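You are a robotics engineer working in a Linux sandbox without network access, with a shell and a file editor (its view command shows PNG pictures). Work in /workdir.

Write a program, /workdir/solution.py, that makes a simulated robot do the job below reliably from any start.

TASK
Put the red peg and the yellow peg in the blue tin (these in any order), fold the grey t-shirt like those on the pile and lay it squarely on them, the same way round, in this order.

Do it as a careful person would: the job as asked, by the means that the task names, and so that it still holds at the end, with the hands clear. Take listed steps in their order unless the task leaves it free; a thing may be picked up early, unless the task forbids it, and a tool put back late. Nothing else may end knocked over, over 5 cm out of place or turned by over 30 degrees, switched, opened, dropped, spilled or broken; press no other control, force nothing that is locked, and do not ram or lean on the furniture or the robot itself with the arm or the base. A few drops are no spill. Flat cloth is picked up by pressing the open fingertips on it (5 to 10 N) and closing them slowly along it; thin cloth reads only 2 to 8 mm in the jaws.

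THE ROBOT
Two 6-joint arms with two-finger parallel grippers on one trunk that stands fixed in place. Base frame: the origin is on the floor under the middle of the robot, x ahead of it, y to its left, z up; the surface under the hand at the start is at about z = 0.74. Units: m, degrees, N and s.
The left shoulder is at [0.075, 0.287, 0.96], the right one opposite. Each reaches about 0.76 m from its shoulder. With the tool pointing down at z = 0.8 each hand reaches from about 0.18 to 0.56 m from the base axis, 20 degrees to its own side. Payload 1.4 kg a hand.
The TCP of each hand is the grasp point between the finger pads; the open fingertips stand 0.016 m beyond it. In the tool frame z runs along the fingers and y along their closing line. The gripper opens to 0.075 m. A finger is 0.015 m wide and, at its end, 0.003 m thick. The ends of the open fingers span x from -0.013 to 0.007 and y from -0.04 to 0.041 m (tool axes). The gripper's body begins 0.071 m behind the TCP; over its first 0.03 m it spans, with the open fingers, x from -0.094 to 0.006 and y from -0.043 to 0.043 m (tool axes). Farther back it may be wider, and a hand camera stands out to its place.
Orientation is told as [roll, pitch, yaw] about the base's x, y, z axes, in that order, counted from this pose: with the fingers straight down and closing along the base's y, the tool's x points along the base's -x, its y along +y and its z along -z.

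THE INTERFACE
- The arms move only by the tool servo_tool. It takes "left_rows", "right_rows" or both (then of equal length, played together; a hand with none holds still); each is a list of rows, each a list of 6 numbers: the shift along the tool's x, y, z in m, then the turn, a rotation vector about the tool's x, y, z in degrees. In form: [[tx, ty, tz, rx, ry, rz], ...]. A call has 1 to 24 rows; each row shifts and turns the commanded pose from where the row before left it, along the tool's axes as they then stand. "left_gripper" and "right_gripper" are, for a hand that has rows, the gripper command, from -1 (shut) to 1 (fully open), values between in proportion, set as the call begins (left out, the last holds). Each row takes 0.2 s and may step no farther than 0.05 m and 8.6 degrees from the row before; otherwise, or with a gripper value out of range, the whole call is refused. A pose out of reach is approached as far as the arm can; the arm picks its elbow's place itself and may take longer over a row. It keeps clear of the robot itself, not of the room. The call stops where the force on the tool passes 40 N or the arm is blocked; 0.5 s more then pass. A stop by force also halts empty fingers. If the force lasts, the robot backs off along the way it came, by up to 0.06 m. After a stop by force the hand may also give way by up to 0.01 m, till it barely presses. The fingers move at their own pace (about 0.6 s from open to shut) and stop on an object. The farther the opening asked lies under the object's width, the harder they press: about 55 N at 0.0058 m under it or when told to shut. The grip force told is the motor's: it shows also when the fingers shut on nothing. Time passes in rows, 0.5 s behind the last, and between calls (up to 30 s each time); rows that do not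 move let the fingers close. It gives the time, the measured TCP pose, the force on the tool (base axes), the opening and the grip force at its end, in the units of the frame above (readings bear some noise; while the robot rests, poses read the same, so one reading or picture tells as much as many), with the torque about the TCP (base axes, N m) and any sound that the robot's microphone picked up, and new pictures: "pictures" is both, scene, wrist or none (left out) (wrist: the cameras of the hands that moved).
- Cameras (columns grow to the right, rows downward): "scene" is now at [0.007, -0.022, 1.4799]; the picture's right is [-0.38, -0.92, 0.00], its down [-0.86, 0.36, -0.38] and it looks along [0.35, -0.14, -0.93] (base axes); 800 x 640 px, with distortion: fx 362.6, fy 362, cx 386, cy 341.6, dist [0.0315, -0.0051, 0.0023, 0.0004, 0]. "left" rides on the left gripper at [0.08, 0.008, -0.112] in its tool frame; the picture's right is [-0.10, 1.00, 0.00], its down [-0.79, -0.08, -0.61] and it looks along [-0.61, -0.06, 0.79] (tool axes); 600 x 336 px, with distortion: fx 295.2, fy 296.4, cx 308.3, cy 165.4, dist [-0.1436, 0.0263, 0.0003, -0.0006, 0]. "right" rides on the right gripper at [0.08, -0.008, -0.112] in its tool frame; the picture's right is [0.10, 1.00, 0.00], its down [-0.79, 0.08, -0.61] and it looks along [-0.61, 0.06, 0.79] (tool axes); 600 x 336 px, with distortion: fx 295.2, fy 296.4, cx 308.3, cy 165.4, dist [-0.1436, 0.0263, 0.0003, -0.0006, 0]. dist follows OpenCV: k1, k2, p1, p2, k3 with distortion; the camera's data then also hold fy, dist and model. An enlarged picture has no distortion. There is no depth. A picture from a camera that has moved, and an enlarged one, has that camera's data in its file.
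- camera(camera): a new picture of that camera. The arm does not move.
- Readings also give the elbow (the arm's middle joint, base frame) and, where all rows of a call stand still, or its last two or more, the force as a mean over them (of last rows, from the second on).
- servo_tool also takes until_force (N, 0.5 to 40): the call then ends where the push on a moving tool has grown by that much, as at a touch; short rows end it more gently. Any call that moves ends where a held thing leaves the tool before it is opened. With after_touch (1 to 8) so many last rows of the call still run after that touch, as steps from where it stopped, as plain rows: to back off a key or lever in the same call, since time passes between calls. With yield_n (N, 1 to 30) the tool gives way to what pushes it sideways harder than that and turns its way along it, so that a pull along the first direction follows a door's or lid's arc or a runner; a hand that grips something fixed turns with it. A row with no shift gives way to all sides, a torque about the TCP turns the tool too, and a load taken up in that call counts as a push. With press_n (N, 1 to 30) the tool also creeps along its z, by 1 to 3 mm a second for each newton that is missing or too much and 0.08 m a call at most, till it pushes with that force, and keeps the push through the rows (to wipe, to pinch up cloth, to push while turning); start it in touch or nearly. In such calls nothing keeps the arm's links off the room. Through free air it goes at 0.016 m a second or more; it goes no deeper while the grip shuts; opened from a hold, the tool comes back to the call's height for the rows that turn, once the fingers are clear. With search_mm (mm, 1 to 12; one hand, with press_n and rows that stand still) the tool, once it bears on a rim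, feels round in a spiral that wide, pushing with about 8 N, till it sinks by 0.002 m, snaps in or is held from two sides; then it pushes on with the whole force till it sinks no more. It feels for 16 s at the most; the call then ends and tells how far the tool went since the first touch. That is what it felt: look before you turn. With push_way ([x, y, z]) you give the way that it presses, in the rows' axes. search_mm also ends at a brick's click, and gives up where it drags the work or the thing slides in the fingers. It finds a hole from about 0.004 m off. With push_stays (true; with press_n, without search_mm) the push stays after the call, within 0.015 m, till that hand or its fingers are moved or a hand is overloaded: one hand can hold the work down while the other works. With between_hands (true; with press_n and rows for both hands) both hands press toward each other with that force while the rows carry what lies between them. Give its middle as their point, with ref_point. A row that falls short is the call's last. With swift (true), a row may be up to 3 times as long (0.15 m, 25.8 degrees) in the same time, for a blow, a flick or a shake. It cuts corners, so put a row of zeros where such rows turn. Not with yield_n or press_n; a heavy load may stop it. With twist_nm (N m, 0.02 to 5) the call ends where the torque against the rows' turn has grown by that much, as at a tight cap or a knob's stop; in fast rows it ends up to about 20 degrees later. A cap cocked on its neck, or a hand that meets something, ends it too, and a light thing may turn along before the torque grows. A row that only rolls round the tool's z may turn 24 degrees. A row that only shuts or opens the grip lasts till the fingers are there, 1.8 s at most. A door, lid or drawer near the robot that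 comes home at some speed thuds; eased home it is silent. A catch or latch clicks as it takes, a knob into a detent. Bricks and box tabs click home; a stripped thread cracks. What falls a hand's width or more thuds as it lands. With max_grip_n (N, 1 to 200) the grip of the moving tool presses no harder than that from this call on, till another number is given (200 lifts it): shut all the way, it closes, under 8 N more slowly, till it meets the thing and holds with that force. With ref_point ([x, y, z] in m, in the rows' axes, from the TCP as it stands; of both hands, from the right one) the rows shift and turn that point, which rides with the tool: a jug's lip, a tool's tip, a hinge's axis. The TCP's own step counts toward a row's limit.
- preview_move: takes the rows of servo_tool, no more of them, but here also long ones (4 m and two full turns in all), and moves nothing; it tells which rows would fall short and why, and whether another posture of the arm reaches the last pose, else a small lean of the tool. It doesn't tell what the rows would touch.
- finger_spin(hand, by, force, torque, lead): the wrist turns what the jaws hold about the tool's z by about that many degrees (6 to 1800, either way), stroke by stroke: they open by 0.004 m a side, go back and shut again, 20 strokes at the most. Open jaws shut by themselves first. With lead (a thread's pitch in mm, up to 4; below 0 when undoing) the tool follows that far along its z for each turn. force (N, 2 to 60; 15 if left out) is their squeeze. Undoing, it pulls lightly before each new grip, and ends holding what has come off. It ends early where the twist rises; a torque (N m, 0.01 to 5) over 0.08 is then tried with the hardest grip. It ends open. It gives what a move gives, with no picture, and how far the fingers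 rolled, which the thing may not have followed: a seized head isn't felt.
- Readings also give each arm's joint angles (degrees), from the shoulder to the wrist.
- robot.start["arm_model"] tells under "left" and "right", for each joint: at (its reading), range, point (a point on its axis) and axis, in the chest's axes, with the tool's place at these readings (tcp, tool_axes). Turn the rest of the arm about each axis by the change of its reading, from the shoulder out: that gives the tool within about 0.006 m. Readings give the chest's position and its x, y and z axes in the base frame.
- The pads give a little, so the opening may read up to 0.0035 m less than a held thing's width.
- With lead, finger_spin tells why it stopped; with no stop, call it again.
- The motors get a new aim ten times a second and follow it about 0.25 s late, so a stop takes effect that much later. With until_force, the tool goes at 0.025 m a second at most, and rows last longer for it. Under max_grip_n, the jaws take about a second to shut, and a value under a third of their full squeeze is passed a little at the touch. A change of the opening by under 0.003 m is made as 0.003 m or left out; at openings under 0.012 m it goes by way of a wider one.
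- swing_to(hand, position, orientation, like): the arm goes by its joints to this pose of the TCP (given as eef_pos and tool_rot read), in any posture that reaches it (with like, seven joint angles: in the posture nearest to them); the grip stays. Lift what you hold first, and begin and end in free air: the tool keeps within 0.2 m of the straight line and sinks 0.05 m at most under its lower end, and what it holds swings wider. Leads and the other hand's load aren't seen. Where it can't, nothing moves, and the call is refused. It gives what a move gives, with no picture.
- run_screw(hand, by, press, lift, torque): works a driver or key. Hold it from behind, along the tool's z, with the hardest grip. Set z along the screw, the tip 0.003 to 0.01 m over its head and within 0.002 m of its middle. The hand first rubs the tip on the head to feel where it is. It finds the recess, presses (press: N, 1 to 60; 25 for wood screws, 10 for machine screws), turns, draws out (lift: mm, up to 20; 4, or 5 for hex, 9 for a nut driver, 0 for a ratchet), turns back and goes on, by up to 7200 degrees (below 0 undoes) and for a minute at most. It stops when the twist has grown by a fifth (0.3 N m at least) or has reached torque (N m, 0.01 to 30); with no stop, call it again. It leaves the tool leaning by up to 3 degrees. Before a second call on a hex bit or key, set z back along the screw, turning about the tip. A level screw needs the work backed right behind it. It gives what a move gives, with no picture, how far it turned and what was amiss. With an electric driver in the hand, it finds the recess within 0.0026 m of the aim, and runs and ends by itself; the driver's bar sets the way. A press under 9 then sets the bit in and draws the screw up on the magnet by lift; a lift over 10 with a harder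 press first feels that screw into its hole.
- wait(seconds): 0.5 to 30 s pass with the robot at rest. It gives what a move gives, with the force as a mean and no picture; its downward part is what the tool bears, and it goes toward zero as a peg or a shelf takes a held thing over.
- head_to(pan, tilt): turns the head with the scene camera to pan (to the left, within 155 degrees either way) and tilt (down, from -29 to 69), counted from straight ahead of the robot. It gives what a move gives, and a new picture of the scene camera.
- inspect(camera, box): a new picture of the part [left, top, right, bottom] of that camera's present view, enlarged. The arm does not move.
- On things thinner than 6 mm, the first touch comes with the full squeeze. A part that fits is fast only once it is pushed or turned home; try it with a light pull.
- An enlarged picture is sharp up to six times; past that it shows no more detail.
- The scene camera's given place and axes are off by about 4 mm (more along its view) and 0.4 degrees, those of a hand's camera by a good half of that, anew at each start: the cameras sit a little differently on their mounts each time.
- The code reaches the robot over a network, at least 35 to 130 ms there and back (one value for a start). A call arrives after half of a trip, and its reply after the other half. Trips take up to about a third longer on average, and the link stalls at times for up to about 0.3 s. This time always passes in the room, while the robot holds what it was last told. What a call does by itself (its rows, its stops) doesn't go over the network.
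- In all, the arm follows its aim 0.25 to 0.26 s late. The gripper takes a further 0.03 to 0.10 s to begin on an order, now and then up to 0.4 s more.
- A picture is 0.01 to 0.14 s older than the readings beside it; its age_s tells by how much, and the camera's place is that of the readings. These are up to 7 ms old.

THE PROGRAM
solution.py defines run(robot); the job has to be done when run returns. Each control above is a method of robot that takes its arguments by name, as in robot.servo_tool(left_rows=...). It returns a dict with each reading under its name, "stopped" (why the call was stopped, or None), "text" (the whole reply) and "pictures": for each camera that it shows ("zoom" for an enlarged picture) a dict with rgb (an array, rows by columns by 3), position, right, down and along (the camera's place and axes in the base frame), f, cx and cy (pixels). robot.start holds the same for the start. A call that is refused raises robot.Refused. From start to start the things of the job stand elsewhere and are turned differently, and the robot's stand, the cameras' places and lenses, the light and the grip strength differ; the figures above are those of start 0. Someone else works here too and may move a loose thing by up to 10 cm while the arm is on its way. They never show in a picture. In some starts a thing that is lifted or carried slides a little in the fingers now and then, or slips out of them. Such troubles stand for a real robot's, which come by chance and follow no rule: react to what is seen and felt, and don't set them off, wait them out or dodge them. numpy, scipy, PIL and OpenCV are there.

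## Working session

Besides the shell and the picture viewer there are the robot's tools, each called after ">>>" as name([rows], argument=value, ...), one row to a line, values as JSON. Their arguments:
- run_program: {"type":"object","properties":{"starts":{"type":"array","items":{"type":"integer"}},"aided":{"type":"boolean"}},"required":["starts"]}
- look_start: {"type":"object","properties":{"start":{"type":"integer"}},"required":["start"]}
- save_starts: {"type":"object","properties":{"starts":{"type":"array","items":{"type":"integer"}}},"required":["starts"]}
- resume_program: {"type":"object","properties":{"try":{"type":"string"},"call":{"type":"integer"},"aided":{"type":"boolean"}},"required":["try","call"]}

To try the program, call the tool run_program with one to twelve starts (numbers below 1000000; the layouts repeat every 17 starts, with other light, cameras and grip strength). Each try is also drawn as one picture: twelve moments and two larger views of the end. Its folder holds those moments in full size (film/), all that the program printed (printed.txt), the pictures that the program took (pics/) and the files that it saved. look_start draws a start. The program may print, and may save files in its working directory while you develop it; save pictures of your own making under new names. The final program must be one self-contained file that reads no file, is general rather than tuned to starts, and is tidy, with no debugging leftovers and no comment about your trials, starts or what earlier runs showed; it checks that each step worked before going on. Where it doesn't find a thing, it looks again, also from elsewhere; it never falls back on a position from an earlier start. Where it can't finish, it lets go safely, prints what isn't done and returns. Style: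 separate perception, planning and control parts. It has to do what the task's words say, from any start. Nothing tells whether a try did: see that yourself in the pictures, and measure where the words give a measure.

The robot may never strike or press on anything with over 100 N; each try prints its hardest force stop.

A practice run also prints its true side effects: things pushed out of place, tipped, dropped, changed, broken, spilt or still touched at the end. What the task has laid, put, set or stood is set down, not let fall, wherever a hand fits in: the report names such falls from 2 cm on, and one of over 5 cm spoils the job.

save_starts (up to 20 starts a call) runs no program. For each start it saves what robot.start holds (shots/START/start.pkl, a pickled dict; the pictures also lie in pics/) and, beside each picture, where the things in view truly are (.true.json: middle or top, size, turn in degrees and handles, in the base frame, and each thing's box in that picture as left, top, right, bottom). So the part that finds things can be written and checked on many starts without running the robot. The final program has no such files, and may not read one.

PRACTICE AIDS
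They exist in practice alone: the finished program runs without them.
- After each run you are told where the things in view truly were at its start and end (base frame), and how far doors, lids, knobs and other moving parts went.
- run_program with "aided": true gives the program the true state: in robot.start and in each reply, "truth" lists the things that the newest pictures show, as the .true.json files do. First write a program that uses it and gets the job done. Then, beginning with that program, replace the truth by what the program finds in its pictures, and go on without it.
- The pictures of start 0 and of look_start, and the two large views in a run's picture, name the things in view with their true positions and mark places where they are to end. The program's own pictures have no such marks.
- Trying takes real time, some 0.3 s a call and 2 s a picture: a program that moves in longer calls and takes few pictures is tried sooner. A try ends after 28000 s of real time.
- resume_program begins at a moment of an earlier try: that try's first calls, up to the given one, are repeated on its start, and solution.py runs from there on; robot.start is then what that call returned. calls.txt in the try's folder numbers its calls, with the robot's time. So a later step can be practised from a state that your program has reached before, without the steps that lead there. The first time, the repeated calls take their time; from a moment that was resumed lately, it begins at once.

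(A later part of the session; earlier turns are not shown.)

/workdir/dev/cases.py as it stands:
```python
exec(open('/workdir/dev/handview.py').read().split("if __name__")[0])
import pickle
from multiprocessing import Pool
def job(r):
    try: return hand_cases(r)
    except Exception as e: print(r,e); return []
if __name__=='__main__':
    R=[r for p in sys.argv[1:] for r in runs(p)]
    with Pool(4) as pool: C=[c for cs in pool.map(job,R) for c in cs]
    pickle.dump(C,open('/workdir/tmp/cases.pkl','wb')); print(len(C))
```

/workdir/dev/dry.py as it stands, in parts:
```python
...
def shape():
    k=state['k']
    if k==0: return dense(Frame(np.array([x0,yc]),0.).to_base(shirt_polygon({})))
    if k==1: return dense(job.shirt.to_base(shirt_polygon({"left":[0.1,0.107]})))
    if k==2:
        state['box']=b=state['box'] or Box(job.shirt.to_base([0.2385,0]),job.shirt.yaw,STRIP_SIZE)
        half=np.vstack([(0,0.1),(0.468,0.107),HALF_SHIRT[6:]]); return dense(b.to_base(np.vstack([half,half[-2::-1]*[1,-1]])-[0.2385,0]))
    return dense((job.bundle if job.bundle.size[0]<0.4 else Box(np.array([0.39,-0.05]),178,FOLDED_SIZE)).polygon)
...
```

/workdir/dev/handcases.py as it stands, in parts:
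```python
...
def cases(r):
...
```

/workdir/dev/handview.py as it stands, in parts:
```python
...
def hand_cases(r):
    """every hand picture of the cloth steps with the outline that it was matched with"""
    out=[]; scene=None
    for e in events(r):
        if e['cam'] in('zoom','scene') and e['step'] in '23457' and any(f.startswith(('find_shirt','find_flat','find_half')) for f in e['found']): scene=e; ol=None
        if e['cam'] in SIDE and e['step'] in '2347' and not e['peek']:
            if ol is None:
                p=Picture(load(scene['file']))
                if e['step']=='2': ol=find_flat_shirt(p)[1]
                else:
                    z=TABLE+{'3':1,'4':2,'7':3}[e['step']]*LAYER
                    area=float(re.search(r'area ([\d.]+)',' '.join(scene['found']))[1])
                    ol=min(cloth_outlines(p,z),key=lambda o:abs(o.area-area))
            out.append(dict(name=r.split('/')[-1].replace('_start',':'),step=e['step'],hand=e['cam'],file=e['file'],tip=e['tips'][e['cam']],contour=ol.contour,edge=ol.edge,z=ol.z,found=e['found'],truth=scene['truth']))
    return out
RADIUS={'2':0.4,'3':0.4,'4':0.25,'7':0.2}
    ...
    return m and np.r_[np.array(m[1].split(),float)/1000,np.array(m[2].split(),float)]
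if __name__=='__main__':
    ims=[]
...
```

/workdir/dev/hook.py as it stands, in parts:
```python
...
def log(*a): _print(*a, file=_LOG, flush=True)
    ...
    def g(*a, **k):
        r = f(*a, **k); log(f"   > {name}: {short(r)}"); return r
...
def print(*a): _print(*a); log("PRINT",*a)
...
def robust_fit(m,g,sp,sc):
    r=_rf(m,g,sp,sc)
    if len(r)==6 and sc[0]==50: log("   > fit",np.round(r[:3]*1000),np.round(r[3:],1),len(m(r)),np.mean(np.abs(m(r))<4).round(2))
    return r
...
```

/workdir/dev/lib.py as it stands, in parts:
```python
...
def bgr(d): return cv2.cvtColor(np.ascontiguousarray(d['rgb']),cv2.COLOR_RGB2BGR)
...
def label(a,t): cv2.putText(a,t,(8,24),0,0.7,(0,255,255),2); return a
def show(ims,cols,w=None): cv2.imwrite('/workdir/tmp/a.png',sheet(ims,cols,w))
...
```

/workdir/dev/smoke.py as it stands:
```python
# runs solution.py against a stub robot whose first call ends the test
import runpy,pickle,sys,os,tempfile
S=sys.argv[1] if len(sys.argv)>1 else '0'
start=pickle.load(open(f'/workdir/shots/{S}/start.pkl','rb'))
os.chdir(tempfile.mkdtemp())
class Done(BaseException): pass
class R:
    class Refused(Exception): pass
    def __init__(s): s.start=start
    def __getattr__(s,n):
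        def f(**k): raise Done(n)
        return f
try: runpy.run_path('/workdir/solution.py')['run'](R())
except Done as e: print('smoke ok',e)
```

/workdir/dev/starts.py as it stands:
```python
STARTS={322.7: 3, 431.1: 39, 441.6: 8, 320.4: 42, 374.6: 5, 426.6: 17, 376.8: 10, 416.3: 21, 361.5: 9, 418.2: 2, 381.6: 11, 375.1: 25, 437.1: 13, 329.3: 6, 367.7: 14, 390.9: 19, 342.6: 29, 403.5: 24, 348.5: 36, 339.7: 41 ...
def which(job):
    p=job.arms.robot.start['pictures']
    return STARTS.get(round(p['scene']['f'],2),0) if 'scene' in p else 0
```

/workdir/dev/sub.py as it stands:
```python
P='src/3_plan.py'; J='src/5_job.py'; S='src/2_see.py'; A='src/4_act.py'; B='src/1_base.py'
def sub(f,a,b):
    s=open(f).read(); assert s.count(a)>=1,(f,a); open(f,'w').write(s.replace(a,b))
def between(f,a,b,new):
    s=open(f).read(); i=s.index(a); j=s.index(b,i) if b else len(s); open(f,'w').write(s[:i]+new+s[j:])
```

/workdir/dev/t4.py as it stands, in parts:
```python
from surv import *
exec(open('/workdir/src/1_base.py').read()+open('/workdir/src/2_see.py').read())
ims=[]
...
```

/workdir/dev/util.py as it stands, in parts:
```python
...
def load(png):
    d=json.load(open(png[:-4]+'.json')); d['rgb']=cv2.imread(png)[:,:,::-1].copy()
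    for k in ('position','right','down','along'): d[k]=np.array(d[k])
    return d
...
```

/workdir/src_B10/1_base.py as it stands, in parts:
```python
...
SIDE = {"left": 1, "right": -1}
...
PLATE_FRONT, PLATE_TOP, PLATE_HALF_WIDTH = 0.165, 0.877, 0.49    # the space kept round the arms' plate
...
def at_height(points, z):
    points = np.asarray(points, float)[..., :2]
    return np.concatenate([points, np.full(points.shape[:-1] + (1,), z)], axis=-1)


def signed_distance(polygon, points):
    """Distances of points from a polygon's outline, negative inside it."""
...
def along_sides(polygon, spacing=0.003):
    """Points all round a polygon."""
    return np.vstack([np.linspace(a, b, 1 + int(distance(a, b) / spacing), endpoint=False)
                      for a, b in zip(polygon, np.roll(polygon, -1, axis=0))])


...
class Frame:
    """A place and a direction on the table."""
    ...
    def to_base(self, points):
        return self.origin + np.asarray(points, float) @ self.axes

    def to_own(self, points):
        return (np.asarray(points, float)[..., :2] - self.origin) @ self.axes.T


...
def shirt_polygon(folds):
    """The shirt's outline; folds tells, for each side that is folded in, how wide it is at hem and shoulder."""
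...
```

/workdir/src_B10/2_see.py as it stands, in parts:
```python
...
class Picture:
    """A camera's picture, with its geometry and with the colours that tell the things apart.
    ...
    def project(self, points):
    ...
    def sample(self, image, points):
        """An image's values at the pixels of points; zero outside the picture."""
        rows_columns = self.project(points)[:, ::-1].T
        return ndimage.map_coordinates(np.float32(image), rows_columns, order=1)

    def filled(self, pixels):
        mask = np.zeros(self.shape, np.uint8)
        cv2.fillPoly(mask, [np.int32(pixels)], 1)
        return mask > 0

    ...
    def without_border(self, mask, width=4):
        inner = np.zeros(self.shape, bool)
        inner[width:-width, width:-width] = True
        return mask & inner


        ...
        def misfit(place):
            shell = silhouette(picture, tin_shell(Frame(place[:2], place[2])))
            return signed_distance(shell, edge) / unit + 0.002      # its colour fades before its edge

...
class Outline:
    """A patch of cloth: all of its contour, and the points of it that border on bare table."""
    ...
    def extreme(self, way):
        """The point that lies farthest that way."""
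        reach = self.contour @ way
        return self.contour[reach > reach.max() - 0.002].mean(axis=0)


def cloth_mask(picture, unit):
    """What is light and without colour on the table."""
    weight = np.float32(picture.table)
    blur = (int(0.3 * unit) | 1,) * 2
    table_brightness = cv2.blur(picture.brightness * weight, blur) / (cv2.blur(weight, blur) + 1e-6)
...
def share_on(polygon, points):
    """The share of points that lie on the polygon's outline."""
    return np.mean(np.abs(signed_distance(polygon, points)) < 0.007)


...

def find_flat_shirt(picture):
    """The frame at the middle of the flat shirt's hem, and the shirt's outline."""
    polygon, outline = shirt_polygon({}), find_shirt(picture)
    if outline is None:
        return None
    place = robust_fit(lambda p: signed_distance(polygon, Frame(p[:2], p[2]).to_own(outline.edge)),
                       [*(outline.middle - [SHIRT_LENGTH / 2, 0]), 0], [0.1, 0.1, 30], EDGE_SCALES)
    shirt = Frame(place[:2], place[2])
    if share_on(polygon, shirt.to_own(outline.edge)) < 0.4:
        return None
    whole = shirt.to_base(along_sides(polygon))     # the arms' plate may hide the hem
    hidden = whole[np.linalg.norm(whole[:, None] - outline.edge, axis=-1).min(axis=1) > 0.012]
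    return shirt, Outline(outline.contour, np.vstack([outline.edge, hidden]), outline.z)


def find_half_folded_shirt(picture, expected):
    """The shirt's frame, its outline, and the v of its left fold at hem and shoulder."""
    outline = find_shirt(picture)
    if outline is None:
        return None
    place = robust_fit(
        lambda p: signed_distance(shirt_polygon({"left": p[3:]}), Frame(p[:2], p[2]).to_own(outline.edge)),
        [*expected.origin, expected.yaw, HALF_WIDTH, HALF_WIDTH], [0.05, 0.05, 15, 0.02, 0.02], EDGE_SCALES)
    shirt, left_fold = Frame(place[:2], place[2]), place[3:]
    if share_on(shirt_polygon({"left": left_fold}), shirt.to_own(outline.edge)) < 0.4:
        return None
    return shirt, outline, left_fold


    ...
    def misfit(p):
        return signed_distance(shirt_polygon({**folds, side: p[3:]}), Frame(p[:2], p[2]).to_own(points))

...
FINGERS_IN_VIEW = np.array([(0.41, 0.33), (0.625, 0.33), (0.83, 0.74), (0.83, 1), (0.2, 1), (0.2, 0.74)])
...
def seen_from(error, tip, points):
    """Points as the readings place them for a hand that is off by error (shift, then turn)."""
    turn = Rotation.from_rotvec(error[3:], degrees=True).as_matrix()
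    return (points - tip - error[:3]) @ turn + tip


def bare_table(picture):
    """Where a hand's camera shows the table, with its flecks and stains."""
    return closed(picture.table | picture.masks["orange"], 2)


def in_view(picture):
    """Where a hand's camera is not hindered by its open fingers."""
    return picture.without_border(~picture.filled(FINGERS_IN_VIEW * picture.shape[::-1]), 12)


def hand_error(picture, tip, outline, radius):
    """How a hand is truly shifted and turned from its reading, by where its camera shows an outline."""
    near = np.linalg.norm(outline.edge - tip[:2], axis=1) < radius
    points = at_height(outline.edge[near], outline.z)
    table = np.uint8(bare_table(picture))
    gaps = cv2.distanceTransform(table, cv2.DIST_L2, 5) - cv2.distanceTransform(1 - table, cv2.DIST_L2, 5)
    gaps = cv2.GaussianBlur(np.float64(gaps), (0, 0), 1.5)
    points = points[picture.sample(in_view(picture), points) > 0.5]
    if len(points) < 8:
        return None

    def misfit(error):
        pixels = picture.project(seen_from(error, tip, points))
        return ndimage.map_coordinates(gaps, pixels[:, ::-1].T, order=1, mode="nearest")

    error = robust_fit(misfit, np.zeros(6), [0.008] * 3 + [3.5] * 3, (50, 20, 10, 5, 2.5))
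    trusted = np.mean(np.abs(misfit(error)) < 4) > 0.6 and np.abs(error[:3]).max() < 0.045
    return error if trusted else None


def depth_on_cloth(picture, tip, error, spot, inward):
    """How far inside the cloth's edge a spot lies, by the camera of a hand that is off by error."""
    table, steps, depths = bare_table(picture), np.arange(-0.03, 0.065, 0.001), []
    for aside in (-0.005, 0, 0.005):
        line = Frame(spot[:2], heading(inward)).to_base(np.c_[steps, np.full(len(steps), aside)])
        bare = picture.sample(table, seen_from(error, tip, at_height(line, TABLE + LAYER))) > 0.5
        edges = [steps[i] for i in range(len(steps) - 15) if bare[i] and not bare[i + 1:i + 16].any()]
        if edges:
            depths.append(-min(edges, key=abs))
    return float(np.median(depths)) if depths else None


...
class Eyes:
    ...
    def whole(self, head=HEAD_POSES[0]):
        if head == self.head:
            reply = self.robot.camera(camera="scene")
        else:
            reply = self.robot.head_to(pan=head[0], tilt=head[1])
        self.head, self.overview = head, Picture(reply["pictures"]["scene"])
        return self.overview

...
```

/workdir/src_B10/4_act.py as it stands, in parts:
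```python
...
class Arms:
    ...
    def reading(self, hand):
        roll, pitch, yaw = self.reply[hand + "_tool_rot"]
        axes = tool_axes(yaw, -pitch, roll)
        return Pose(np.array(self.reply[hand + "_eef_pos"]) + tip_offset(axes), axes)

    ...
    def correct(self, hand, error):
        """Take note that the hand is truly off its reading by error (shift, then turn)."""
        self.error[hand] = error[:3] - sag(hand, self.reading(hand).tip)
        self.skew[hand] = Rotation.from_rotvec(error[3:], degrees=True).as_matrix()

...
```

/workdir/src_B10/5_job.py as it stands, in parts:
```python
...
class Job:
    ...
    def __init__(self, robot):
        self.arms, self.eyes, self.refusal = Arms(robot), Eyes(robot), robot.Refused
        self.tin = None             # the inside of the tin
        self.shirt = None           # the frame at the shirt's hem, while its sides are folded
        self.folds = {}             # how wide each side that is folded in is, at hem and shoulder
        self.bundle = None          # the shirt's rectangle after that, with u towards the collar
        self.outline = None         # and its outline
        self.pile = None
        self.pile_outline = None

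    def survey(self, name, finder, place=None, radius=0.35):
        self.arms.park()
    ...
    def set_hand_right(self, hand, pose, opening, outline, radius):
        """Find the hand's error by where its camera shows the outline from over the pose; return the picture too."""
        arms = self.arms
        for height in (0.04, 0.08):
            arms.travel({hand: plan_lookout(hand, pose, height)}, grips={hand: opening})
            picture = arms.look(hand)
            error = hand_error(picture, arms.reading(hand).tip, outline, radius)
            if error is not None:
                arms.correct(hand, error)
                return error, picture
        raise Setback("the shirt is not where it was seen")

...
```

```bash
cd /workdir && python - <<'EOF'
exec(open('dev/sub.py').read())
between(S,'def hand_error(','def depth_on_cloth(','''def edge_gaps(table, view, pixels, ways, reach=70):
    """How far along its way from each pixel the nearest step from cloth to table lies; inf if none does."""
    steps = np.arange(-reach, reach + 1)
    lines = np.moveaxis(pixels[:, None] + steps[:, None] * ways[:, None], -1, 0)[::-1]
    bare, seen = (ndimage.map_coordinates(mask, lines, order=0) for mask in (table, view))
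    gaps = np.where(~bare[:, :-1] & bare[:, 1:] & seen[:, 1:], steps[:-1] + 0.5, np.inf)
    return gaps[np.arange(len(gaps)), np.abs(gaps).argmin(axis=1)]


def hand_error(picture, tip, outline, radius):
    """How a hand is truly shifted and turned from its reading, by where its camera shows an outline."""
    points = outline.edge[np.linalg.norm(outline.edge - tip[:2], axis=1) < radius]
    tangents = at_height(outline.tangents(points), 0)
    points, table, view = at_height(points, outline.z), bare_table(picture), in_view(picture)

    def in_picture(error, points):
        return picture.project(seen_from(error, tip, points))

    def matches(error):
        pixels = in_picture(error, points)
        along = in_picture(error, points + 0.001 * tangents) - pixels
        ways = along[:, ::-1] * [-1, 1] / (np.linalg.norm(along, axis=1, keepdims=True) + 1e-9)
        return pixels, ways, edge_gaps(table, view, pixels, ways)

    error, scales = np.zeros(6), (40, 20, 10, 5, 2.5)
    for stage in range(1, len(scales) + 1):
        pixels, ways, gaps = matches(error)
        met = np.isfinite(gaps)
        error = robust_fit(lambda error: ((in_picture(error, points) - pixels) * ways).sum(axis=1)[met] - gaps[met],
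                           np.zeros(6), [0.008] * 3 + [3.5] * 3, scales[:stage])
    gaps = matches(error)[2][picture.sample(view, seen_from(error, tip, points)) > 0.5]
    trusted = len(gaps) >= 8 and np.mean(np.abs(gaps) < 4) > 0.6 and np.abs(error[:3]).max() < 0.045
    return error if trusted else None


''')
sub(S,'''        return self.contour[reach > reach.max() - 0.002].mean(axis=0)
''','''        return self.contour[reach > reach.max() - 0.002].mean(axis=0)

    def tangents(self, points):
        """The ways along the contour at these points, with the cloth to their left."""
        return np.transpose([signed_distance(self.contour, points + step) - signed_distance(self.contour, points - step)
                             for step in np.array([(0, -0.005), (0.005, 0)])]) / 0.01
''')
EOF
grep -n "fit \[" -B8 -A6 dev/hook.py | head -40; grep -n "trusted" dev/*.py dev/mk.sh
cat > tmp/he.py <<'EOF'
exec(open('/workdir/dev/handview.py').read().split("if __name__")[0])
import pickle,time
from multiprocessing import Pool
src=open('/workdir/src/2_see.py').read(); src=src[src.index('def hand_error('):src.index('def depth_on_cloth(')]
exec(src.replace('return error if trusted else None','return error, len(gaps), np.mean(np.abs(gaps)<4)'))
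old=open('/workdir/src_B10/2_see.py').read(); old=old[old.index('def hand_error('):old.index('def depth_on_cloth(')]
exec(old.replace('def hand_error','def old_error').replace('return error if trusted else None','return error, len(points), np.mean(np.abs(misfit(error)) < 4)').replace('return None','return np.zeros(6),0,0'))
def job(c):
    p=Picture(load(c['file'])); ol=Outline(c['contour'],c['edge'],c['z']); t=time.time()
    c['new']=hand_error(p,c['tip'],ol,RADIUS[c['step']]); c['t']=time.time()-t
    c['old']=old_error(p,c['tip'],ol,RADIUS[c['step']]); return c
if __name__=='__main__':
    with Pool(2) as pool: C=pool.map(job,pickle.load(open('/workdir/tmp/cases.pkl','rb')))
    pickle.dump(C,open('/workdir/tmp/cases2.pkl','wb'))
    print('time',np.mean([c['t'] for c in C]))
    for k in('old','new'): print(k,np.percentile([c[k][2] for c in C],[0,2,5,10,25,50]))
    np.set_printoptions(precision=0)
    for i,c in enumerate(C):
        d=(c['new'][0]-c['old'][0])[:2]*1000
        if np.linalg.norm(d)>6 or c['new'][2]<0.75: print(i,c['name'],c['step'],c['hand'][0],'old',c['old'][0]*([1000]*3+[1]*3),round(c['old'][2],2),'new',c['new'][0]*([1000]*3+[1]*3),c['new'][1],round(c['new'][2],2))
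EOF
OMP_NUM_THREADS=1 OPENBLAS_NUM_THREADS=1 python tmp/he.py
```

```text
time 0.12000132902808812
old [0.    0.44  0.538 0.739 0.886 0.95 ]
new [0.    0.336 0.648 0.743 0.864 0.959]
7 050:2 2 r old [ 11. -15.   4.  -3.  -0.   2.] 0.78 new [  3. -15.  -3.  -2.  -1.   1.] 42 0.45
10 050:2 3 r old [-2. -1. -5. -3.  4. -2.] 0.83 new [-3. -1. -4. -3.  4. -3.] 118 0.74
11 050:2 4 l old [ 9.  7. -1.  4.  1. -4.] 0.91 new [ 3.  6. -2.  4.  0.  0.] 90 0.84
12 050:2 4 r old [-13.  -3. -11.  -2.   2.   0.] 0.92 new [-13.  -2.  -9.  -2.   1.   1.] 77 0.66
13 050:2 7 r old [ 0. 19. -7.  3. -0. -0.] 0.0 new [0. 0. 0. 0. 0. 0.] 26 0.0
27 050:5 4 r old [-15.   1.  -8.  -2.   1.  -0.] 0.92 new [-17.  -3.  -7.  -1.   0.   1.] 109 0.72
41 050:8 4 r old [-17.   9.  -4.  -2.  -1.   1.] 0.81 new [-17.   7.  -5.  -2.   0.   0.] 81 0.72
50 050:12 4 r old [-22.  17.  -6.   1.  -5.   5.] 0.74 new [-16.   6.  -2.  -1.  -1.   5.] 127 0.3
57 050:17 4 r old [-21.  -1.  -3.   1.   1.   2.] 0.97 new [-19.   1.  -6.   1.   1.   2.] 107 0.75
64 050:22 4 r old [-14.   2.  -6.  -3.   2.   1.] 0.91 new [-15.  -1.  -8.  -0.   1.   4.] 120 0.65
71 050:24 4 r old [-16.   3.  -6.  -3.   1.   1.] 0.92 new [-15.   2.  -8.  -1.   0.   3.] 115 0.74
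73 050:36 2 r old [12. -9. 15. -8.  2.  3.] 0.89 new [  5. -13.  -3.  -2.  -1.   1.] 44 0.95
78 050:36 4 r old [-23.   2.  -7.  -2.  -0.   3.] 0.97 new [-21.   5.  -7.  -3.   1.   2.] 78 0.63
85 050:39 4 r old [-26.   1.  -4.  -1.   1.   3.] 0.94 new [-23.   6.  -8.  -0.   1.   2.] 113 0.65
92 055:1 4 r old [-17.  11. -10.  -2.   0.  -2.] 0.97 new [-21.   3. -10.  -1.  -1.  -1.] 93 0.87
99 055:3 4 r old [-7.  2. -4. -3.  1. -2.] 0.98 new [-10.  -4.  -5.  -0.  -1.  -1.] 94 0.97
101 055:6 2 r old [12. 16. -2.  1. -2. -4.] 1.0 new [ 6. 16. -0.  3. -1. -2.] 86 0.37
103 055:6 2 r old [11. 17. -2.  2. -2. -4.] 0.89 new [10. 17. -2.  2. -2. -4.] 88 0.66
104 055:6 2 l old [11. 17.  1.  1.  6. -1.] 0.76 new [11. 15. -1.  1.  5. -1.] 108 0.7
106 055:6 2 l old [12. 14.  0.  2.  5. -1.] 0.74 new [11. 14. -2.  1.  5. -1.] 109 0.71
107 055:6 2 r old [10. 18. -2.  2. -2. -4.] 0.75 new [ 9. 18. -2.  2. -2. -4.] 91 0.73
110 055:6 2 l old [13. 13.  0.  2.  5. -1.] 0.76 new [13. 13. -1.  1.  5. -1.] 106 0.74
111 055:6 2 r old [14.  2. 13. -9.  1. -1.] 0.3 new [ 8. 18. -3.  2. -1. -3.] 81 0.32
112 055:9 2 r old [16. 15. 11. -3.  0.  3.] 0.43 new [ 1.  9.  1.  1. -0. -0.] 88 0.23
113 055:9 2 r old [16. 17. 13. -5.  1.  3.] 0.52 new [10. 11. -1.  1. -2.  1.] 29 0.9
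114 055:9 2 r old [15. 14. 11. -3.  0.  3.] 0.41 new [ 3. 10.  0.  1. -0. -0.] 57 0.35
115 055:9 2 r old [16. 16. 13. -5.  0.  3.] 0.48 new [ 3. 10.  0.  1. -0. -0.] 83 0.23
116 055:9 2 r old [16. 16. 13. -5.  1.  3.] 0.5 new [ 9. 10. -1.  1. -2.  1.] 29 0.86
117 055:9 2 r old [16. 14. 11. -3.  0.  3.] 0.4 new [ 2.  9.  0.  1. -0. -0.] 71 0.28
122 055:10 4 l old [-8. -4.  5.  4. -4.  0.] 0.89 new [ -6. -16.   1.   5.  -4.   1.] 107 0.96
139 055:14 2 r old [16.  3. 14. -5.  0.  4.] 0.49 new [ 9. -1. -2. -0. -2.  2.] 31 0.97
140 055:14 2 r old [17.  3. 14. -6.  0.  4.] 0.54 new [10. -2. -2. -0. -2.  2.] 34 0.97
141 055:14 2 r old [17.  5. 16. -8.  1.  5.] 0.65 new [10. -2. -2. -0. -2.  2.] 38 0.95
146 055:14 4 r old [-13.   5.  -5.  -2.  -2.   1.] 0.92 new [-17.  -3.  -5.   1.  -4.   2.] 99 0.78
148 055:15 2 r old [ 13. -10.   6.  -2.  -0.   2.] 0.68 new [  6. -10.  -3.  -2.  -1.  -0.] 30 0.8
153 055:15 4 r old [-9. -1. -3. -2.  0.  1.] 0.96 new [-10.  -5.  -5.   1.  -1.   3.] 92 0.64
160 055:16 4 r old [-18.  10.  -7.  -3.  -4.   3.] 0.95 new [-24.  -1.  -6.   1.  -7.   3.] 126 0.52
174 055:41 4 r old [-22.   5.  -9.  -4.   1.   1.] 0.93 new [-22.   3.  -9.  -2.   0.   4.] 67 0.67
185 056:6 3 l old [16. -4.  0.  3.  7. -1.] 0.95 new [16. 25. -9.  3.  1. -1.] 192 1.0
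187 056:6 3 r old [ -4. -10. -10.  -6.  -5.  -6.] 0.49 new [ 7. 12.  1.  1. -7. -4.] 196 0.96
188 056:6 3 l old [17. -1. -1.  1.  6. -1.] 0.94 new [17. 26. -9.  3.  1. -1.] 217 1.0
189 056:6 3 r old [13. 14.  8. -2.  4. -4.] 0.57 new [ 7. 13.  5.  0. -6. -5.] 150 0.95
190 056:6 3 r old [ -4. -10. -11.  -5.  -4.  -7.] 0.54 new [ 4. 11.  1.  1. -7. -4.] 196 0.99
191 056:6 3 l old [18. -2.  0.  1.  6. -1.] 0.93 new [18. 26. -9.  3.  2. -1.] 227 0.99
193 056:6 3 r old [ -3.  -8. -11.  -6.  -4.  -6.] 0.55 new [ 4. 10.  1.  1. -7. -4.] 195 0.99
194 056:6 3 l old [16. -3.  1. -0.  5. -1.] 0.91 new [18. 27. -8.  3.  2. -1.] 217 0.97
196 056:6 3 r old [ -3.  -9. -10.  -5.  -4.  -6.] 0.5 new [ 4. 11.  0.  1. -7. -4.] 197 0.99
197 056:6 3 l old [17.  3. -2. -2.  3. -1.] 0.84 new [18. 28. -6.  2.  1. -1.] 209 1.0
199 056:6 3 r old [  7. -12.   3.  -1.   5.  -1.] 0.41 new [ 4. 11.  1.  1. -7. -4.] 194 0.96
200 056:6 3 l old [19.  3. -1. -1.  5. -0.] 0.89 new [18. 26. -8.  3.  2. -1.] 235 0.98
201 056:6 3 r old [13. 16.  9. -3.  3. -3.] 0.56 new [ 7. 14.  6. -0. -6. -5.] 152 0.97
202 056:6 3 r old [  5. -13.   1.  -1.   4.  -1.] 0.45 new [ 3. 10.  1.  1. -7. -4.] 199 0.96
207 056:9 4 l old [ 0. -0. -0.  3.  0.  1.] 0.94 new [-1.  7. -2.  1. -0.  2.] 83 0.9
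210 056:12 2 r old [-11.   7.   2.   1.   2.   3.] 0.99 new [-11.  -0.   1.   0.   2.   3.] 83 0.87
216 056:12 4 r old [-26.  20.  -3.  -1.  -5.   3.] 0.95 new [-17.   3.  -5.   0.  -2.   3.] 82 0.5
227 056:19 3 l old [10. -4.  2.  1.  3. -1.] 0.96 new [15. 18. -7. -0.  3. -1.] 196 1.0
230 056:19 4 r old [-13.  -2.  -7.  -2.   1.   1.] 0.91 new [-14.  -3.  -7.  -1.   1.   2.] 84 0.64
234 056:20 3 l old [ 8.  1.  2.  1. -1. -3.] 0.93 new [ 9. 20. -8.  1. -1. -3.] 175 0.99
239 056:23 2 r old [-3. 21.  1.  3.  1. -4.] 0.99 new [-3.  1.  1. -0.  0. -4.] 82 0.83
241 056:23 3 l old [-2. -8.  5.  1.  3. -1.] 0.88 new [ 2. 12.  1.  5.  2. -1.] 201 0.98
242 056:23 3 r old [11. 14.  8.  2.  6.  3.] 0.66 new [ 6. 18.  1.  0. -6. -4.] 128 0.96
256 056:29 3 r old [-7.  5.  9. -3. -4. -1.] 0.74 new [-6.  5.  9. -3. -3. -2.] 133 0.67
260 056:31 2 r old [26. -1. 14. -8. -2.  5.] 0.57 new [20. -7. -5. -1. -3.  3.] 39 0.95
270 056:33 3 l old [ 7. -1.  4.  2.  2. -1.] 0.95 new [12. 18. -6.  2.  2. -1.] 194 1.0
```

```bash
cd /workdir && cat > tmp/hv.py <<'EOF'
exec(open('/workdir/dev/handview.py').read().split("if __name__")[0])
import pickle
C=pickle.load(open('/workdir/tmp/cases2.pkl','rb')); ims=[]
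for i in map(int,sys.argv[1:]):
    c=C[i]; d=load(c['file']); p=Picture(d); a=np.clip(bgr(d)*1.4,0,255).astype(np.uint8)
    pts=at_height(c['edge'][np.linalg.norm(c['edge']-c['tip'][:2],axis=1)<RADIUS[c['step']]],c['z'])
    t=np.uint8(bare_table(p)); a[(cv2.morphologyEx(t,cv2.MORPH_GRADIENT,np.ones((2,2),np.uint8))>0)&in_view(p)]=(255,120,0)
    for k,col in(('old',(0,0,255)),('new',(0,255,255))):
        for q in p.project(seen_from(c[k][0],c['tip'],pts)): cv2.circle(a,tuple(map(int,q)),1,col,-1)
    ims.append(label(a,f"{i} {c['name']} s{c['step']} {c['hand'][0]} {c['new'][2]:.2f}"))
show(ims,3,500)
EOF
python tmp/hv.py 7 50 101 112 160 216 239 210 122 78 256 13
```

```text
(no output)
```

View /workdir/tmp/a.png

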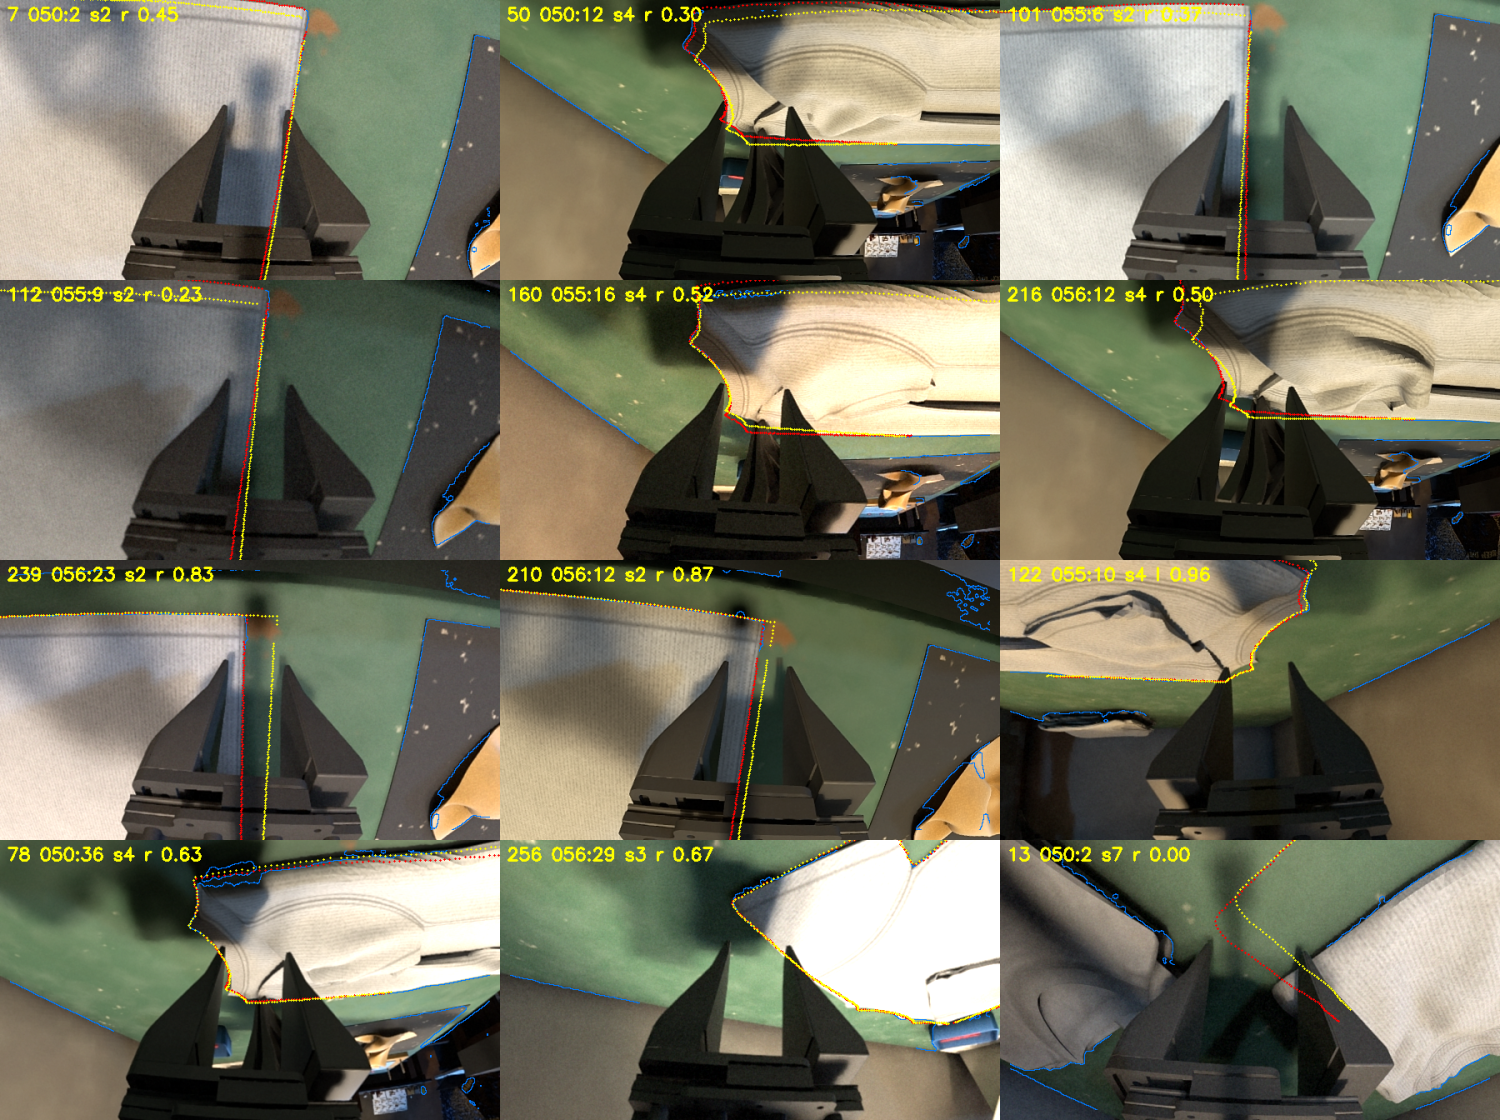

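```bash
cd /workdir && python - <<'EOF'
exec(open('dev/sub.py').read())
sub(S,'''    whole = shirt.to_base(along_sides(polygon))     # the arms' plate may hide the hem
    hidden = whole[np.linalg.norm(whole[:, None] - outline.edge, axis=-1).min(axis=1) > 0.012]
    return shirt, Outline(outline.contour, np.vstack([outline.edge, hidden]), outline.z)
''','''    return shirt, completed(outline, shirt.to_base(polygon))
''')
sub(S,'''def find_flat_shirt(picture):''','''def completed(outline, polygon):
    """The outline with the shirt's polygon for its contour, and for its edge where the arms' plate hides that."""
    near = np.array([point for point in along_sides(polygon) if point[0] < PLATE_FRONT + 0.05]).reshape(-1, 2)
    hidden = near[np.linalg.norm(near[:, None] - outline.edge, axis=-1).min(axis=1) > 0.006]
    return Outline(polygon, np.vstack([outline.edge, hidden]), outline.z)


def find_flat_shirt(picture):''')
sub(S,'''    shirt, left_fold = Frame(place[:2], place[2]), place[3:]
    if share_on(shirt_polygon({"left": left_fold}), shirt.to_own(outline.edge)) < 0.4:
        return None
    return shirt, outline, left_fold
''','''    shirt, left_fold = Frame(place[:2], place[2]), place[3:]
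    polygon = shirt.to_base(shirt_polygon({"left": left_fold}))
    return (shirt, completed(outline, polygon), left_fold) if share_on(polygon, outline.edge) > 0.4 else None
''')
sub(S,"FINGERS_IN_VIEW * picture.shape[::-1]), 12)","FINGERS_IN_VIEW * picture.shape[::-1]), 2)")
s=open('dev/handview.py').read()
s=s.replace("""                if e['step']=='2': ol=find_flat_shirt(p)[1]
""","""                if e['step']=='2': ol=find_flat_shirt(p)[1]
                elif e['step']=='3':
                    m=re.search(r'Frame\\(\\[([^\\]]*)\\],([-\\d.]+)',' '.join(scene['found']))
                    ol=find_half_folded_shirt(p,Frame(np.array(m[1].split(),float),float(m[2])))[1]
""")
open('dev/handview.py','w').write(s)
s=open('tmp/he.py').read().replace("src=src[src.index('def hand_error(')","src=src[src.index('def hand_error(')").replace("c['new'][2]<0.75","c['new'][2]<0.7")
open('tmp/he.py','w').write(s)
EOF
export OMP_NUM_THREADS=1 OPENBLAS_NUM_THREADS=1; python dev/cases.py '050_start*' '055_start*' '056_start*'; python tmp/he.py | grep -v "056:6 3"
```

```text
276
time 0.07069644547890926
old [0.103 0.422 0.517 0.659 0.852 0.919]
new [0.    0.684 0.744 0.809 0.879 0.959]
7 050:2 2 r old [ 17. -11.  16.  -7.   1.   4.] 0.35 new [  8. -14.  -4.  -2.  -2.   1.] 42 0.95
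13 050:2 7 r old [  1.  32. -13.   5.  -1.  -0.] 0.1 new [0. 0. 0. 0. 0. 0.] 29 0.0
33 050:7 4 l old [-16.   6.   3.   2.  -1.   4.] 0.87 new [-10.  -2.  -5.   0.  -1.   3.] 110 0.81
50 050:12 4 r old [-22.  17.  -7.   1.  -5.   4.] 0.77 new [-27.  12.   1.  -1.  -5.   5.] 137 0.7
70 050:24 4 l old [ -7. -10.   2.   3.  -1.   3.] 0.92 new [-8. -3.  3.  2. -1.  3.] 128 0.94
73 050:36 2 r old [ 17.   0.  24. -16.   3.   5.] 0.74 new [  5. -13.  -3.  -2.  -1.   1.] 73 0.97
78 050:36 4 r old [-20.   3.  -8.  -3.   0.  -0.] 0.87 new [-21.   5.  -6.  -4.   1.   2.] 84 0.61
85 050:39 4 r old [-23.   5.  -9.  -1.   1.   1.] 0.92 new [-24.   4.  -6.  -1.   1.   2.] 124 0.69
96 055:3 3 l old [20. 12. -4.  1.  2. -0.] 0.62 new [20. 12. -4.  1.  2. -0.] 222 0.66
111 055:6 2 r old [ 13.   0.  12. -10.   1.  -0.] 0.29 new [ 9. 18. -0.  2. -1. -4.] 89 0.29
112 055:9 2 r old [16. 15. 11. -3.  0.  3.] 0.44 new [10. 10. -2.  1. -2.  1.] 43 0.95
113 055:9 2 r old [16. 17. 13. -5.  1.  3.] 0.52 new [10. 11. -1.  1. -2.  1.] 48 1.0
114 055:9 2 r old [15. 14. 11. -3.  0.  3.] 0.41 new [10. 10. -2.  1. -2.  1.] 42 0.98
115 055:9 2 r old [16. 16. 13. -4.  0.  3.] 0.48 new [10. 10. -2.  1. -2.  1.] 47 0.98
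116 055:9 2 r old [16. 16. 13. -5.  1.  3.] 0.5 new [10. 10. -2.  1. -2.  1.] 49 0.98
117 055:9 2 r old [16. 14. 11. -3.  0.  3.] 0.41 new [10. 10. -2.  1. -2.  1.] 41 1.0
139 055:14 2 r old [16.  3. 14. -5.  1.  4.] 0.5 new [ 9. -1. -2.  0. -2.  2.] 49 0.96
140 055:14 2 r old [17.  3. 14. -6.  1.  4.] 0.55 new [10. -2. -2.  0. -2.  2.] 52 0.98
141 055:14 2 r old [17.  6. 16. -8.  1.  5.] 0.64 new [10. -2. -2.  0. -2.  2.] 57 0.98
146 055:14 4 r old [-13.   5.  -5.  -2.  -2.   1.] 0.9 new [-17.  -2.  -5.  -0.  -3.   0.] 140 0.79
148 055:15 2 r old [18. -5. 16. -6.  1.  3.] 0.34 new [  9. -10.  -4.  -1.  -2.  -0.] 46 0.93
160 055:16 4 r old [-19.   8.  -6.  -3.  -4.   3.] 0.93 new [-22.   2.  -5.  -2.  -6.   1.] 130 0.72
167 055:25 4 r old [-2.  5. -3. -4. -0.  1.] 0.97 new [-6. -4. -2. -1. -3.  2.] 70 0.84
216 056:12 4 r old [-27.  20.  -3.  -1.  -5.   3.] 0.86 new [-17.   3.  -5.   0.  -2.   3.] 101 0.42
227 056:19 3 l old [10. -3.  1.  1.  3. -1.] 0.94 new [15. 18. -6. -0.  3. -1.] 220 1.0
230 056:19 4 r old [-12.  -4. -10.  -0.   0.   3.] 0.96 new [-15.  -5.  -3.  -3.   1.   1.] 92 0.67
234 056:20 3 l old [ 8.  5.  1.  1. -1. -3.] 0.94 new [ 9. 20. -8.  1. -1. -3.] 196 1.0
241 056:23 3 l old [ -3. -12.   6.   2.   3.  -1.] 0.87 new [ 1.  9.  3.  5.  2. -1.] 242 0.98
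242 056:23 3 r old [10. 14.  9.  2.  6.  3.] 0.62 new [ 1. 19.  4. -0. -6. -4.] 140 0.97
260 056:31 2 r old [26. -1. 14. -8. -2.  5.] 0.57 new [20. -7. -5. -0. -3.  3.] 55 0.98
270 056:33 3 l old [ 7. -1.  5.  3.  2. -1.] 0.96 new [13. 18. -5.  2.  2. -1.] 220 1.0
```

```bash
cd /workdir && python tmp/hv.py 216 50 160 167 146 33 70 111 96
```

```text
(no output)
```

View /workdir/tmp/a.png

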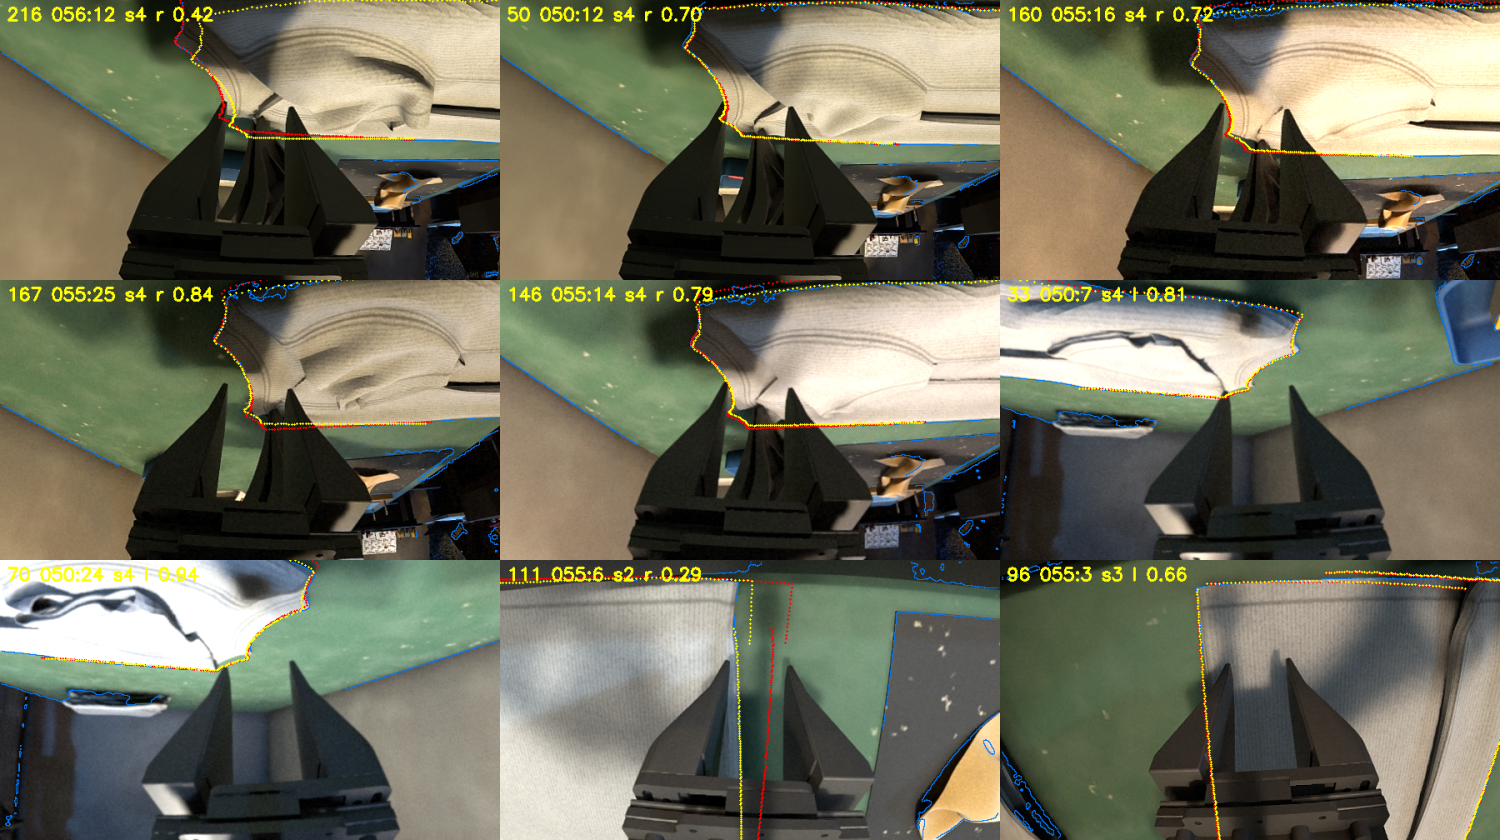

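```bash
cd /workdir && python - <<'EOF'
exec(open('dev/sub.py').read())
between(S,'def edge_gaps(','def hand_error(','''def edge_gaps(table, view, pixels, ways, reach=70):
    """How far along its way from each pixel the nearest step from cloth to table lies; inf if none does.

    Where the cloth runs on to the picture's border, the step lies at least that far on.
    """
    steps = np.arange(-reach, reach + 1)
    lines = np.moveaxis(pixels[:, None] + steps[:, None] * ways[:, None], -1, 0)[::-1]
    bare, seen, inside = (ndimage.map_coordinates(mask, lines, order=0) for mask in (table, view, np.ones_like(view)))
    leaves_cloth = (seen & ~bare)[:, :-1] & (seen & bare | ~inside & (steps > 0))[:, 1:]
    gaps = np.where(leaves_cloth, steps[:-1] + 0.5, np.inf)
    return gaps[np.arange(len(gaps)), np.abs(gaps).argmin(axis=1)]


''')
sub(S,'''    return picture.without_border(~picture.filled(FINGERS_IN_VIEW * picture.shape[::-1]), 2)
''','''    return ~picture.filled(FINGERS_IN_VIEW * picture.shape[::-1])
''')
sub(S,"min(axis=1) > 0.006]","min(axis=1) > 0.01]")
sub(S,'''def hand_error(picture, tip, outline, radius):
    """How a hand is truly shifted and turned from its reading, by where its camera shows an outline."""
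''','''def hand_error(picture, tip, outline, radius, least_share):
    """How a hand is truly shifted and turned from its reading, by where its camera shows an outline.

    None if no more than that share of the outline's points in view can be matched.
    """
''')
sub(S,"np.mean(np.abs(gaps) < 4) > 0.6 and","np.mean(np.abs(gaps) < 4) > least_share and")
sub(J,'''            error = hand_error(picture, arms.reading(hand).tip, outline, radius)
            if error is not None:
                arms.correct(hand, error)
                return error, picture
        raise''','''            error = hand_error(picture, arms.reading(hand).tip, outline, radius, 0.55 * 0.7 ** self.mismatches[hand])
            if error is not None:
                arms.correct(hand, error)
                self.mismatches[hand] = 0
                return error, picture
        self.mismatches[hand] += 1
        raise''')
sub(J,'''        """Find the hand's error by where its camera shows the outline from over the pose; return the picture too."""
''','''        """Find the hand's error by where its camera shows the outline from over the pose; return the picture too.

        An outline that fresh surveys keep confirming need match less and less well.
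        """
''')
sub(J,'''        self.pile_outline = None
''','''        self.pile_outline = None
        self.mismatches = dict.fromkeys(SIDE, 0)    # how often running a hand's camera has not shown the outline
''')
s=open('tmp/he.py').read().replace("RADIUS[c['step']]); c['t']","RADIUS[c['step']],0); c['t']")
open('tmp/he.py','w').write(s)
EOF
export OMP_NUM_THREADS=1 OPENBLAS_NUM_THREADS=1; python dev/cases.py '050_start*' '055_start*' '056_start*'; python tmp/he.py | grep -v "056:6 3\|055:9 2\|055:14 2"; grep -n "hand_error\|robust_fit\|fit " dev/hook.py dev/smoke.py dev/cfg*.py
```

```text
276
time 0.07528520062349844
old [0.1   0.415 0.506 0.681 0.851 0.918]
new [0.    0.756 0.797 0.834 0.9   0.969]
5 050:0 4 r old [-22. -14.  -1.  -0.   3.  -1.] 0.88 new [-17. -10.  -8.  -0.   6.  -1.] 122 0.75
7 050:2 2 r old [ 17. -11.  16.  -7.   1.   4.] 0.35 new [  8. -14.  -4.  -2.  -2.   1.] 45 1.0
13 050:2 7 r old [  1.  32. -13.   5.  -1.  -0.] 0.1 new [0. 0. 0. 0. 0. 0.] 30 0.0
70 050:24 4 l old [ -7. -10.   2.   3.  -1.   3.] 0.92 new [-8. -3.  3.  2. -1.  3.] 129 0.94
73 050:36 2 r old [ 17.   0.  24. -16.   3.   5.] 0.73 new [  5. -13.  -3.  -2.  -1.   2.] 77 1.0
78 050:36 4 r old [-21.   3.  -8.  -3.   0.  -0.] 0.85 new [-21.   1.  -6.  -5.   3.   0.] 86 0.69
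111 055:6 2 r old [ 13.   0.  12. -10.   1.  -0.] 0.29 new [ 6. 21. -0.  4. -1.  5.] 56 0.38
146 055:14 4 r old [-14.   5.  -5.  -2.  -2.   1.] 0.88 new [-17.  -2.  -4.  -0.  -3.  -0.] 140 0.87
148 055:15 2 r old [18. -5. 16. -6.  1.  3.] 0.34 new [  9. -10.  -4.  -1.  -2.  -0.] 49 1.0
227 056:19 3 l old [10. -4.  1.  1.  3. -1.] 0.93 new [15. 18. -6. -0.  3. -1.] 223 1.0
234 056:20 3 l old [ 8.  5.  1.  1. -1. -3.] 0.94 new [ 9. 20. -8.  1. -1. -3.] 200 1.0
241 056:23 3 l old [-2. -8.  5.  2.  3. -1.] 0.85 new [ 1. 10.  2.  5.  2. -1.] 241 0.98
242 056:23 3 r old [13. 14.  4.  3.  5.  4.] 0.65 new [ 1. 19.  5. -0. -6. -4.] 140 0.98
260 056:31 2 r old [26. -0. 15. -8. -1.  5.] 0.56 new [20. -7. -5. -0. -3.  3.] 56 1.0
270 056:33 3 l old [ 7. -1.  5.  3.  2. -1.] 0.96 new [13. 18. -5.  2.  2. -1.] 223 1.0
274 056:33 4 r old [ 2. 10.  2. -5. -3.  1.] 0.93 new [-2.  3.  4. -4. -5.  0.] 90 0.96
dev/hook.py:28:_rf=robust_fit
dev/hook.py:29:def robust_fit(m,g,sp,sc):
dev/cfg_flip.py:1:TRACE="hand_error find_flat_shirt find_half_folded_shirt find_bundle find_pile find_neck plan_work_place find_table_edge"
```

```bash
cd /workdir && sed -n 18,36p dev/hook.py; cat dev/cfg.py; cat dev/mk.sh
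```

```text
    def g(*a, **k):
        r = f(*a, **k); log(f"   > {name}: {short(r)}"); return r
    globals()[name] = g
for _n in TRACE.split(): traced(_n)
def print(*a): _print(*a); log("PRINT",*a)
_follow=Arms.follow
def follow(self,paths,*a,**k):
    try: return _follow(self,paths,*a,**k)
    finally: log("      d",*[f"{h[0]}{np.round(1000*(self.pose(h).tip-p[-1].tip))}" for h,p in paths.items()])
Arms.follow=follow
_rf=robust_fit
def robust_fit(m,g,sp,sc):
    r=_rf(m,g,sp,sc)
    if len(r)==6 and sc[0]==50: log("   > fit",np.round(r[:3]*1000),np.round(r[3:],1),len(m(r)),np.mean(np.abs(m(r))<4).round(2))
    return r
class Proxy:
    def __init__(s, r): s.r = r; s.start = r.start; s.Refused = r.Refused; s.n = 0; s.truth = None; s.pics = []
    def __getattr__(s, name):
        def call(**k):

TRACE="depth_on_cloth find_shirt find_flat_shirt find_half_folded_shirt find_lifted_shirt find_held_fold dragged_spots fit_box find_pile find_hem find_far_fold plan_work_place tin_from_hand peg_in_hand find_overhang"
WATCH=("grey t-shirt","folded grey t-shirt")
STEPS=range(8)
V={}
ORDER=[0,12,39,8, 4,22,36,7, 5,17,2,24]
def SETUP(job): pass
def FINISH(job): job.pile and job.eyes.close_up(job.pile.origin,0.28)
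def plain(v):
    if isinstance(v,dict): return {k:plain(x) for k,x in v.items()}
    if isinstance(v,Frame): return (*np.round(v.origin,4).tolist(),round(float(v.yaw),2))
    if isinstance(v,Pose): return (*np.round(v.tip,4).tolist(),*np.round(v.angles,1).tolist())
    if isinstance(v,np.ndarray): return np.round(v,4).tolist()
    if isinstance(v,(tuple,list)): return [plain(x) for x in v]
    if isinstance(v,(np.floating,float)): return round(float(v),4)
    return v
def NOTE(name,**info): log("NOTE",repr(dict(name=name,**plain(info))))
def PEEK(job,name,place,radius,info):
    job.eyes.close_up(place,radius); n=job.arms.robot.n
    log("PEEK",repr(dict(name=name,call=n,**plain(info),pose={h:plain(job.arms.pose(h)) for h in SIDE},w={h:job.arms.opening(h) for h in SIDE})))
def PEGPEEK(*a): pass
cd /workdir
if [ "$1" = final ]; then cat src/[1-5]_*.py > solution.py; else cat src/[1-5]_*.py dev/starts.py dev/cfg.py dev/hook.py > solution.py; fi
python -m py_compile solution.py
```

```bash
cd /workdir && python - <<'EOF'
s=open('dev/hook.py').read()
a=s.index('_rf=robust_fit'); b=s.index('class Proxy')
s=s[:a]+'''_eg,_he,_last=edge_gaps,hand_error,[]
def edge_gaps(*a):
    _last[:]=[_eg(*a)]; return _last[0]
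def hand_error(*a):
    r=_he(*a); g=_last[0]; g=g[np.isfinite(g)]; q=np.zeros(6) if r is None else r
    log("   > fit",np.round(q[:3]*1000),np.round(q[3:],1),len(g),np.mean(np.abs(g)<4).round(2),"UNTRUSTED" if r is None else "")
    return r
'''+s[b:]
open('dev/hook.py','w').write(s)
EOF
sh dev/mk.sh && python dev/smoke.py 7 | tail -5
```

```text
smoke ok servo_tool
```

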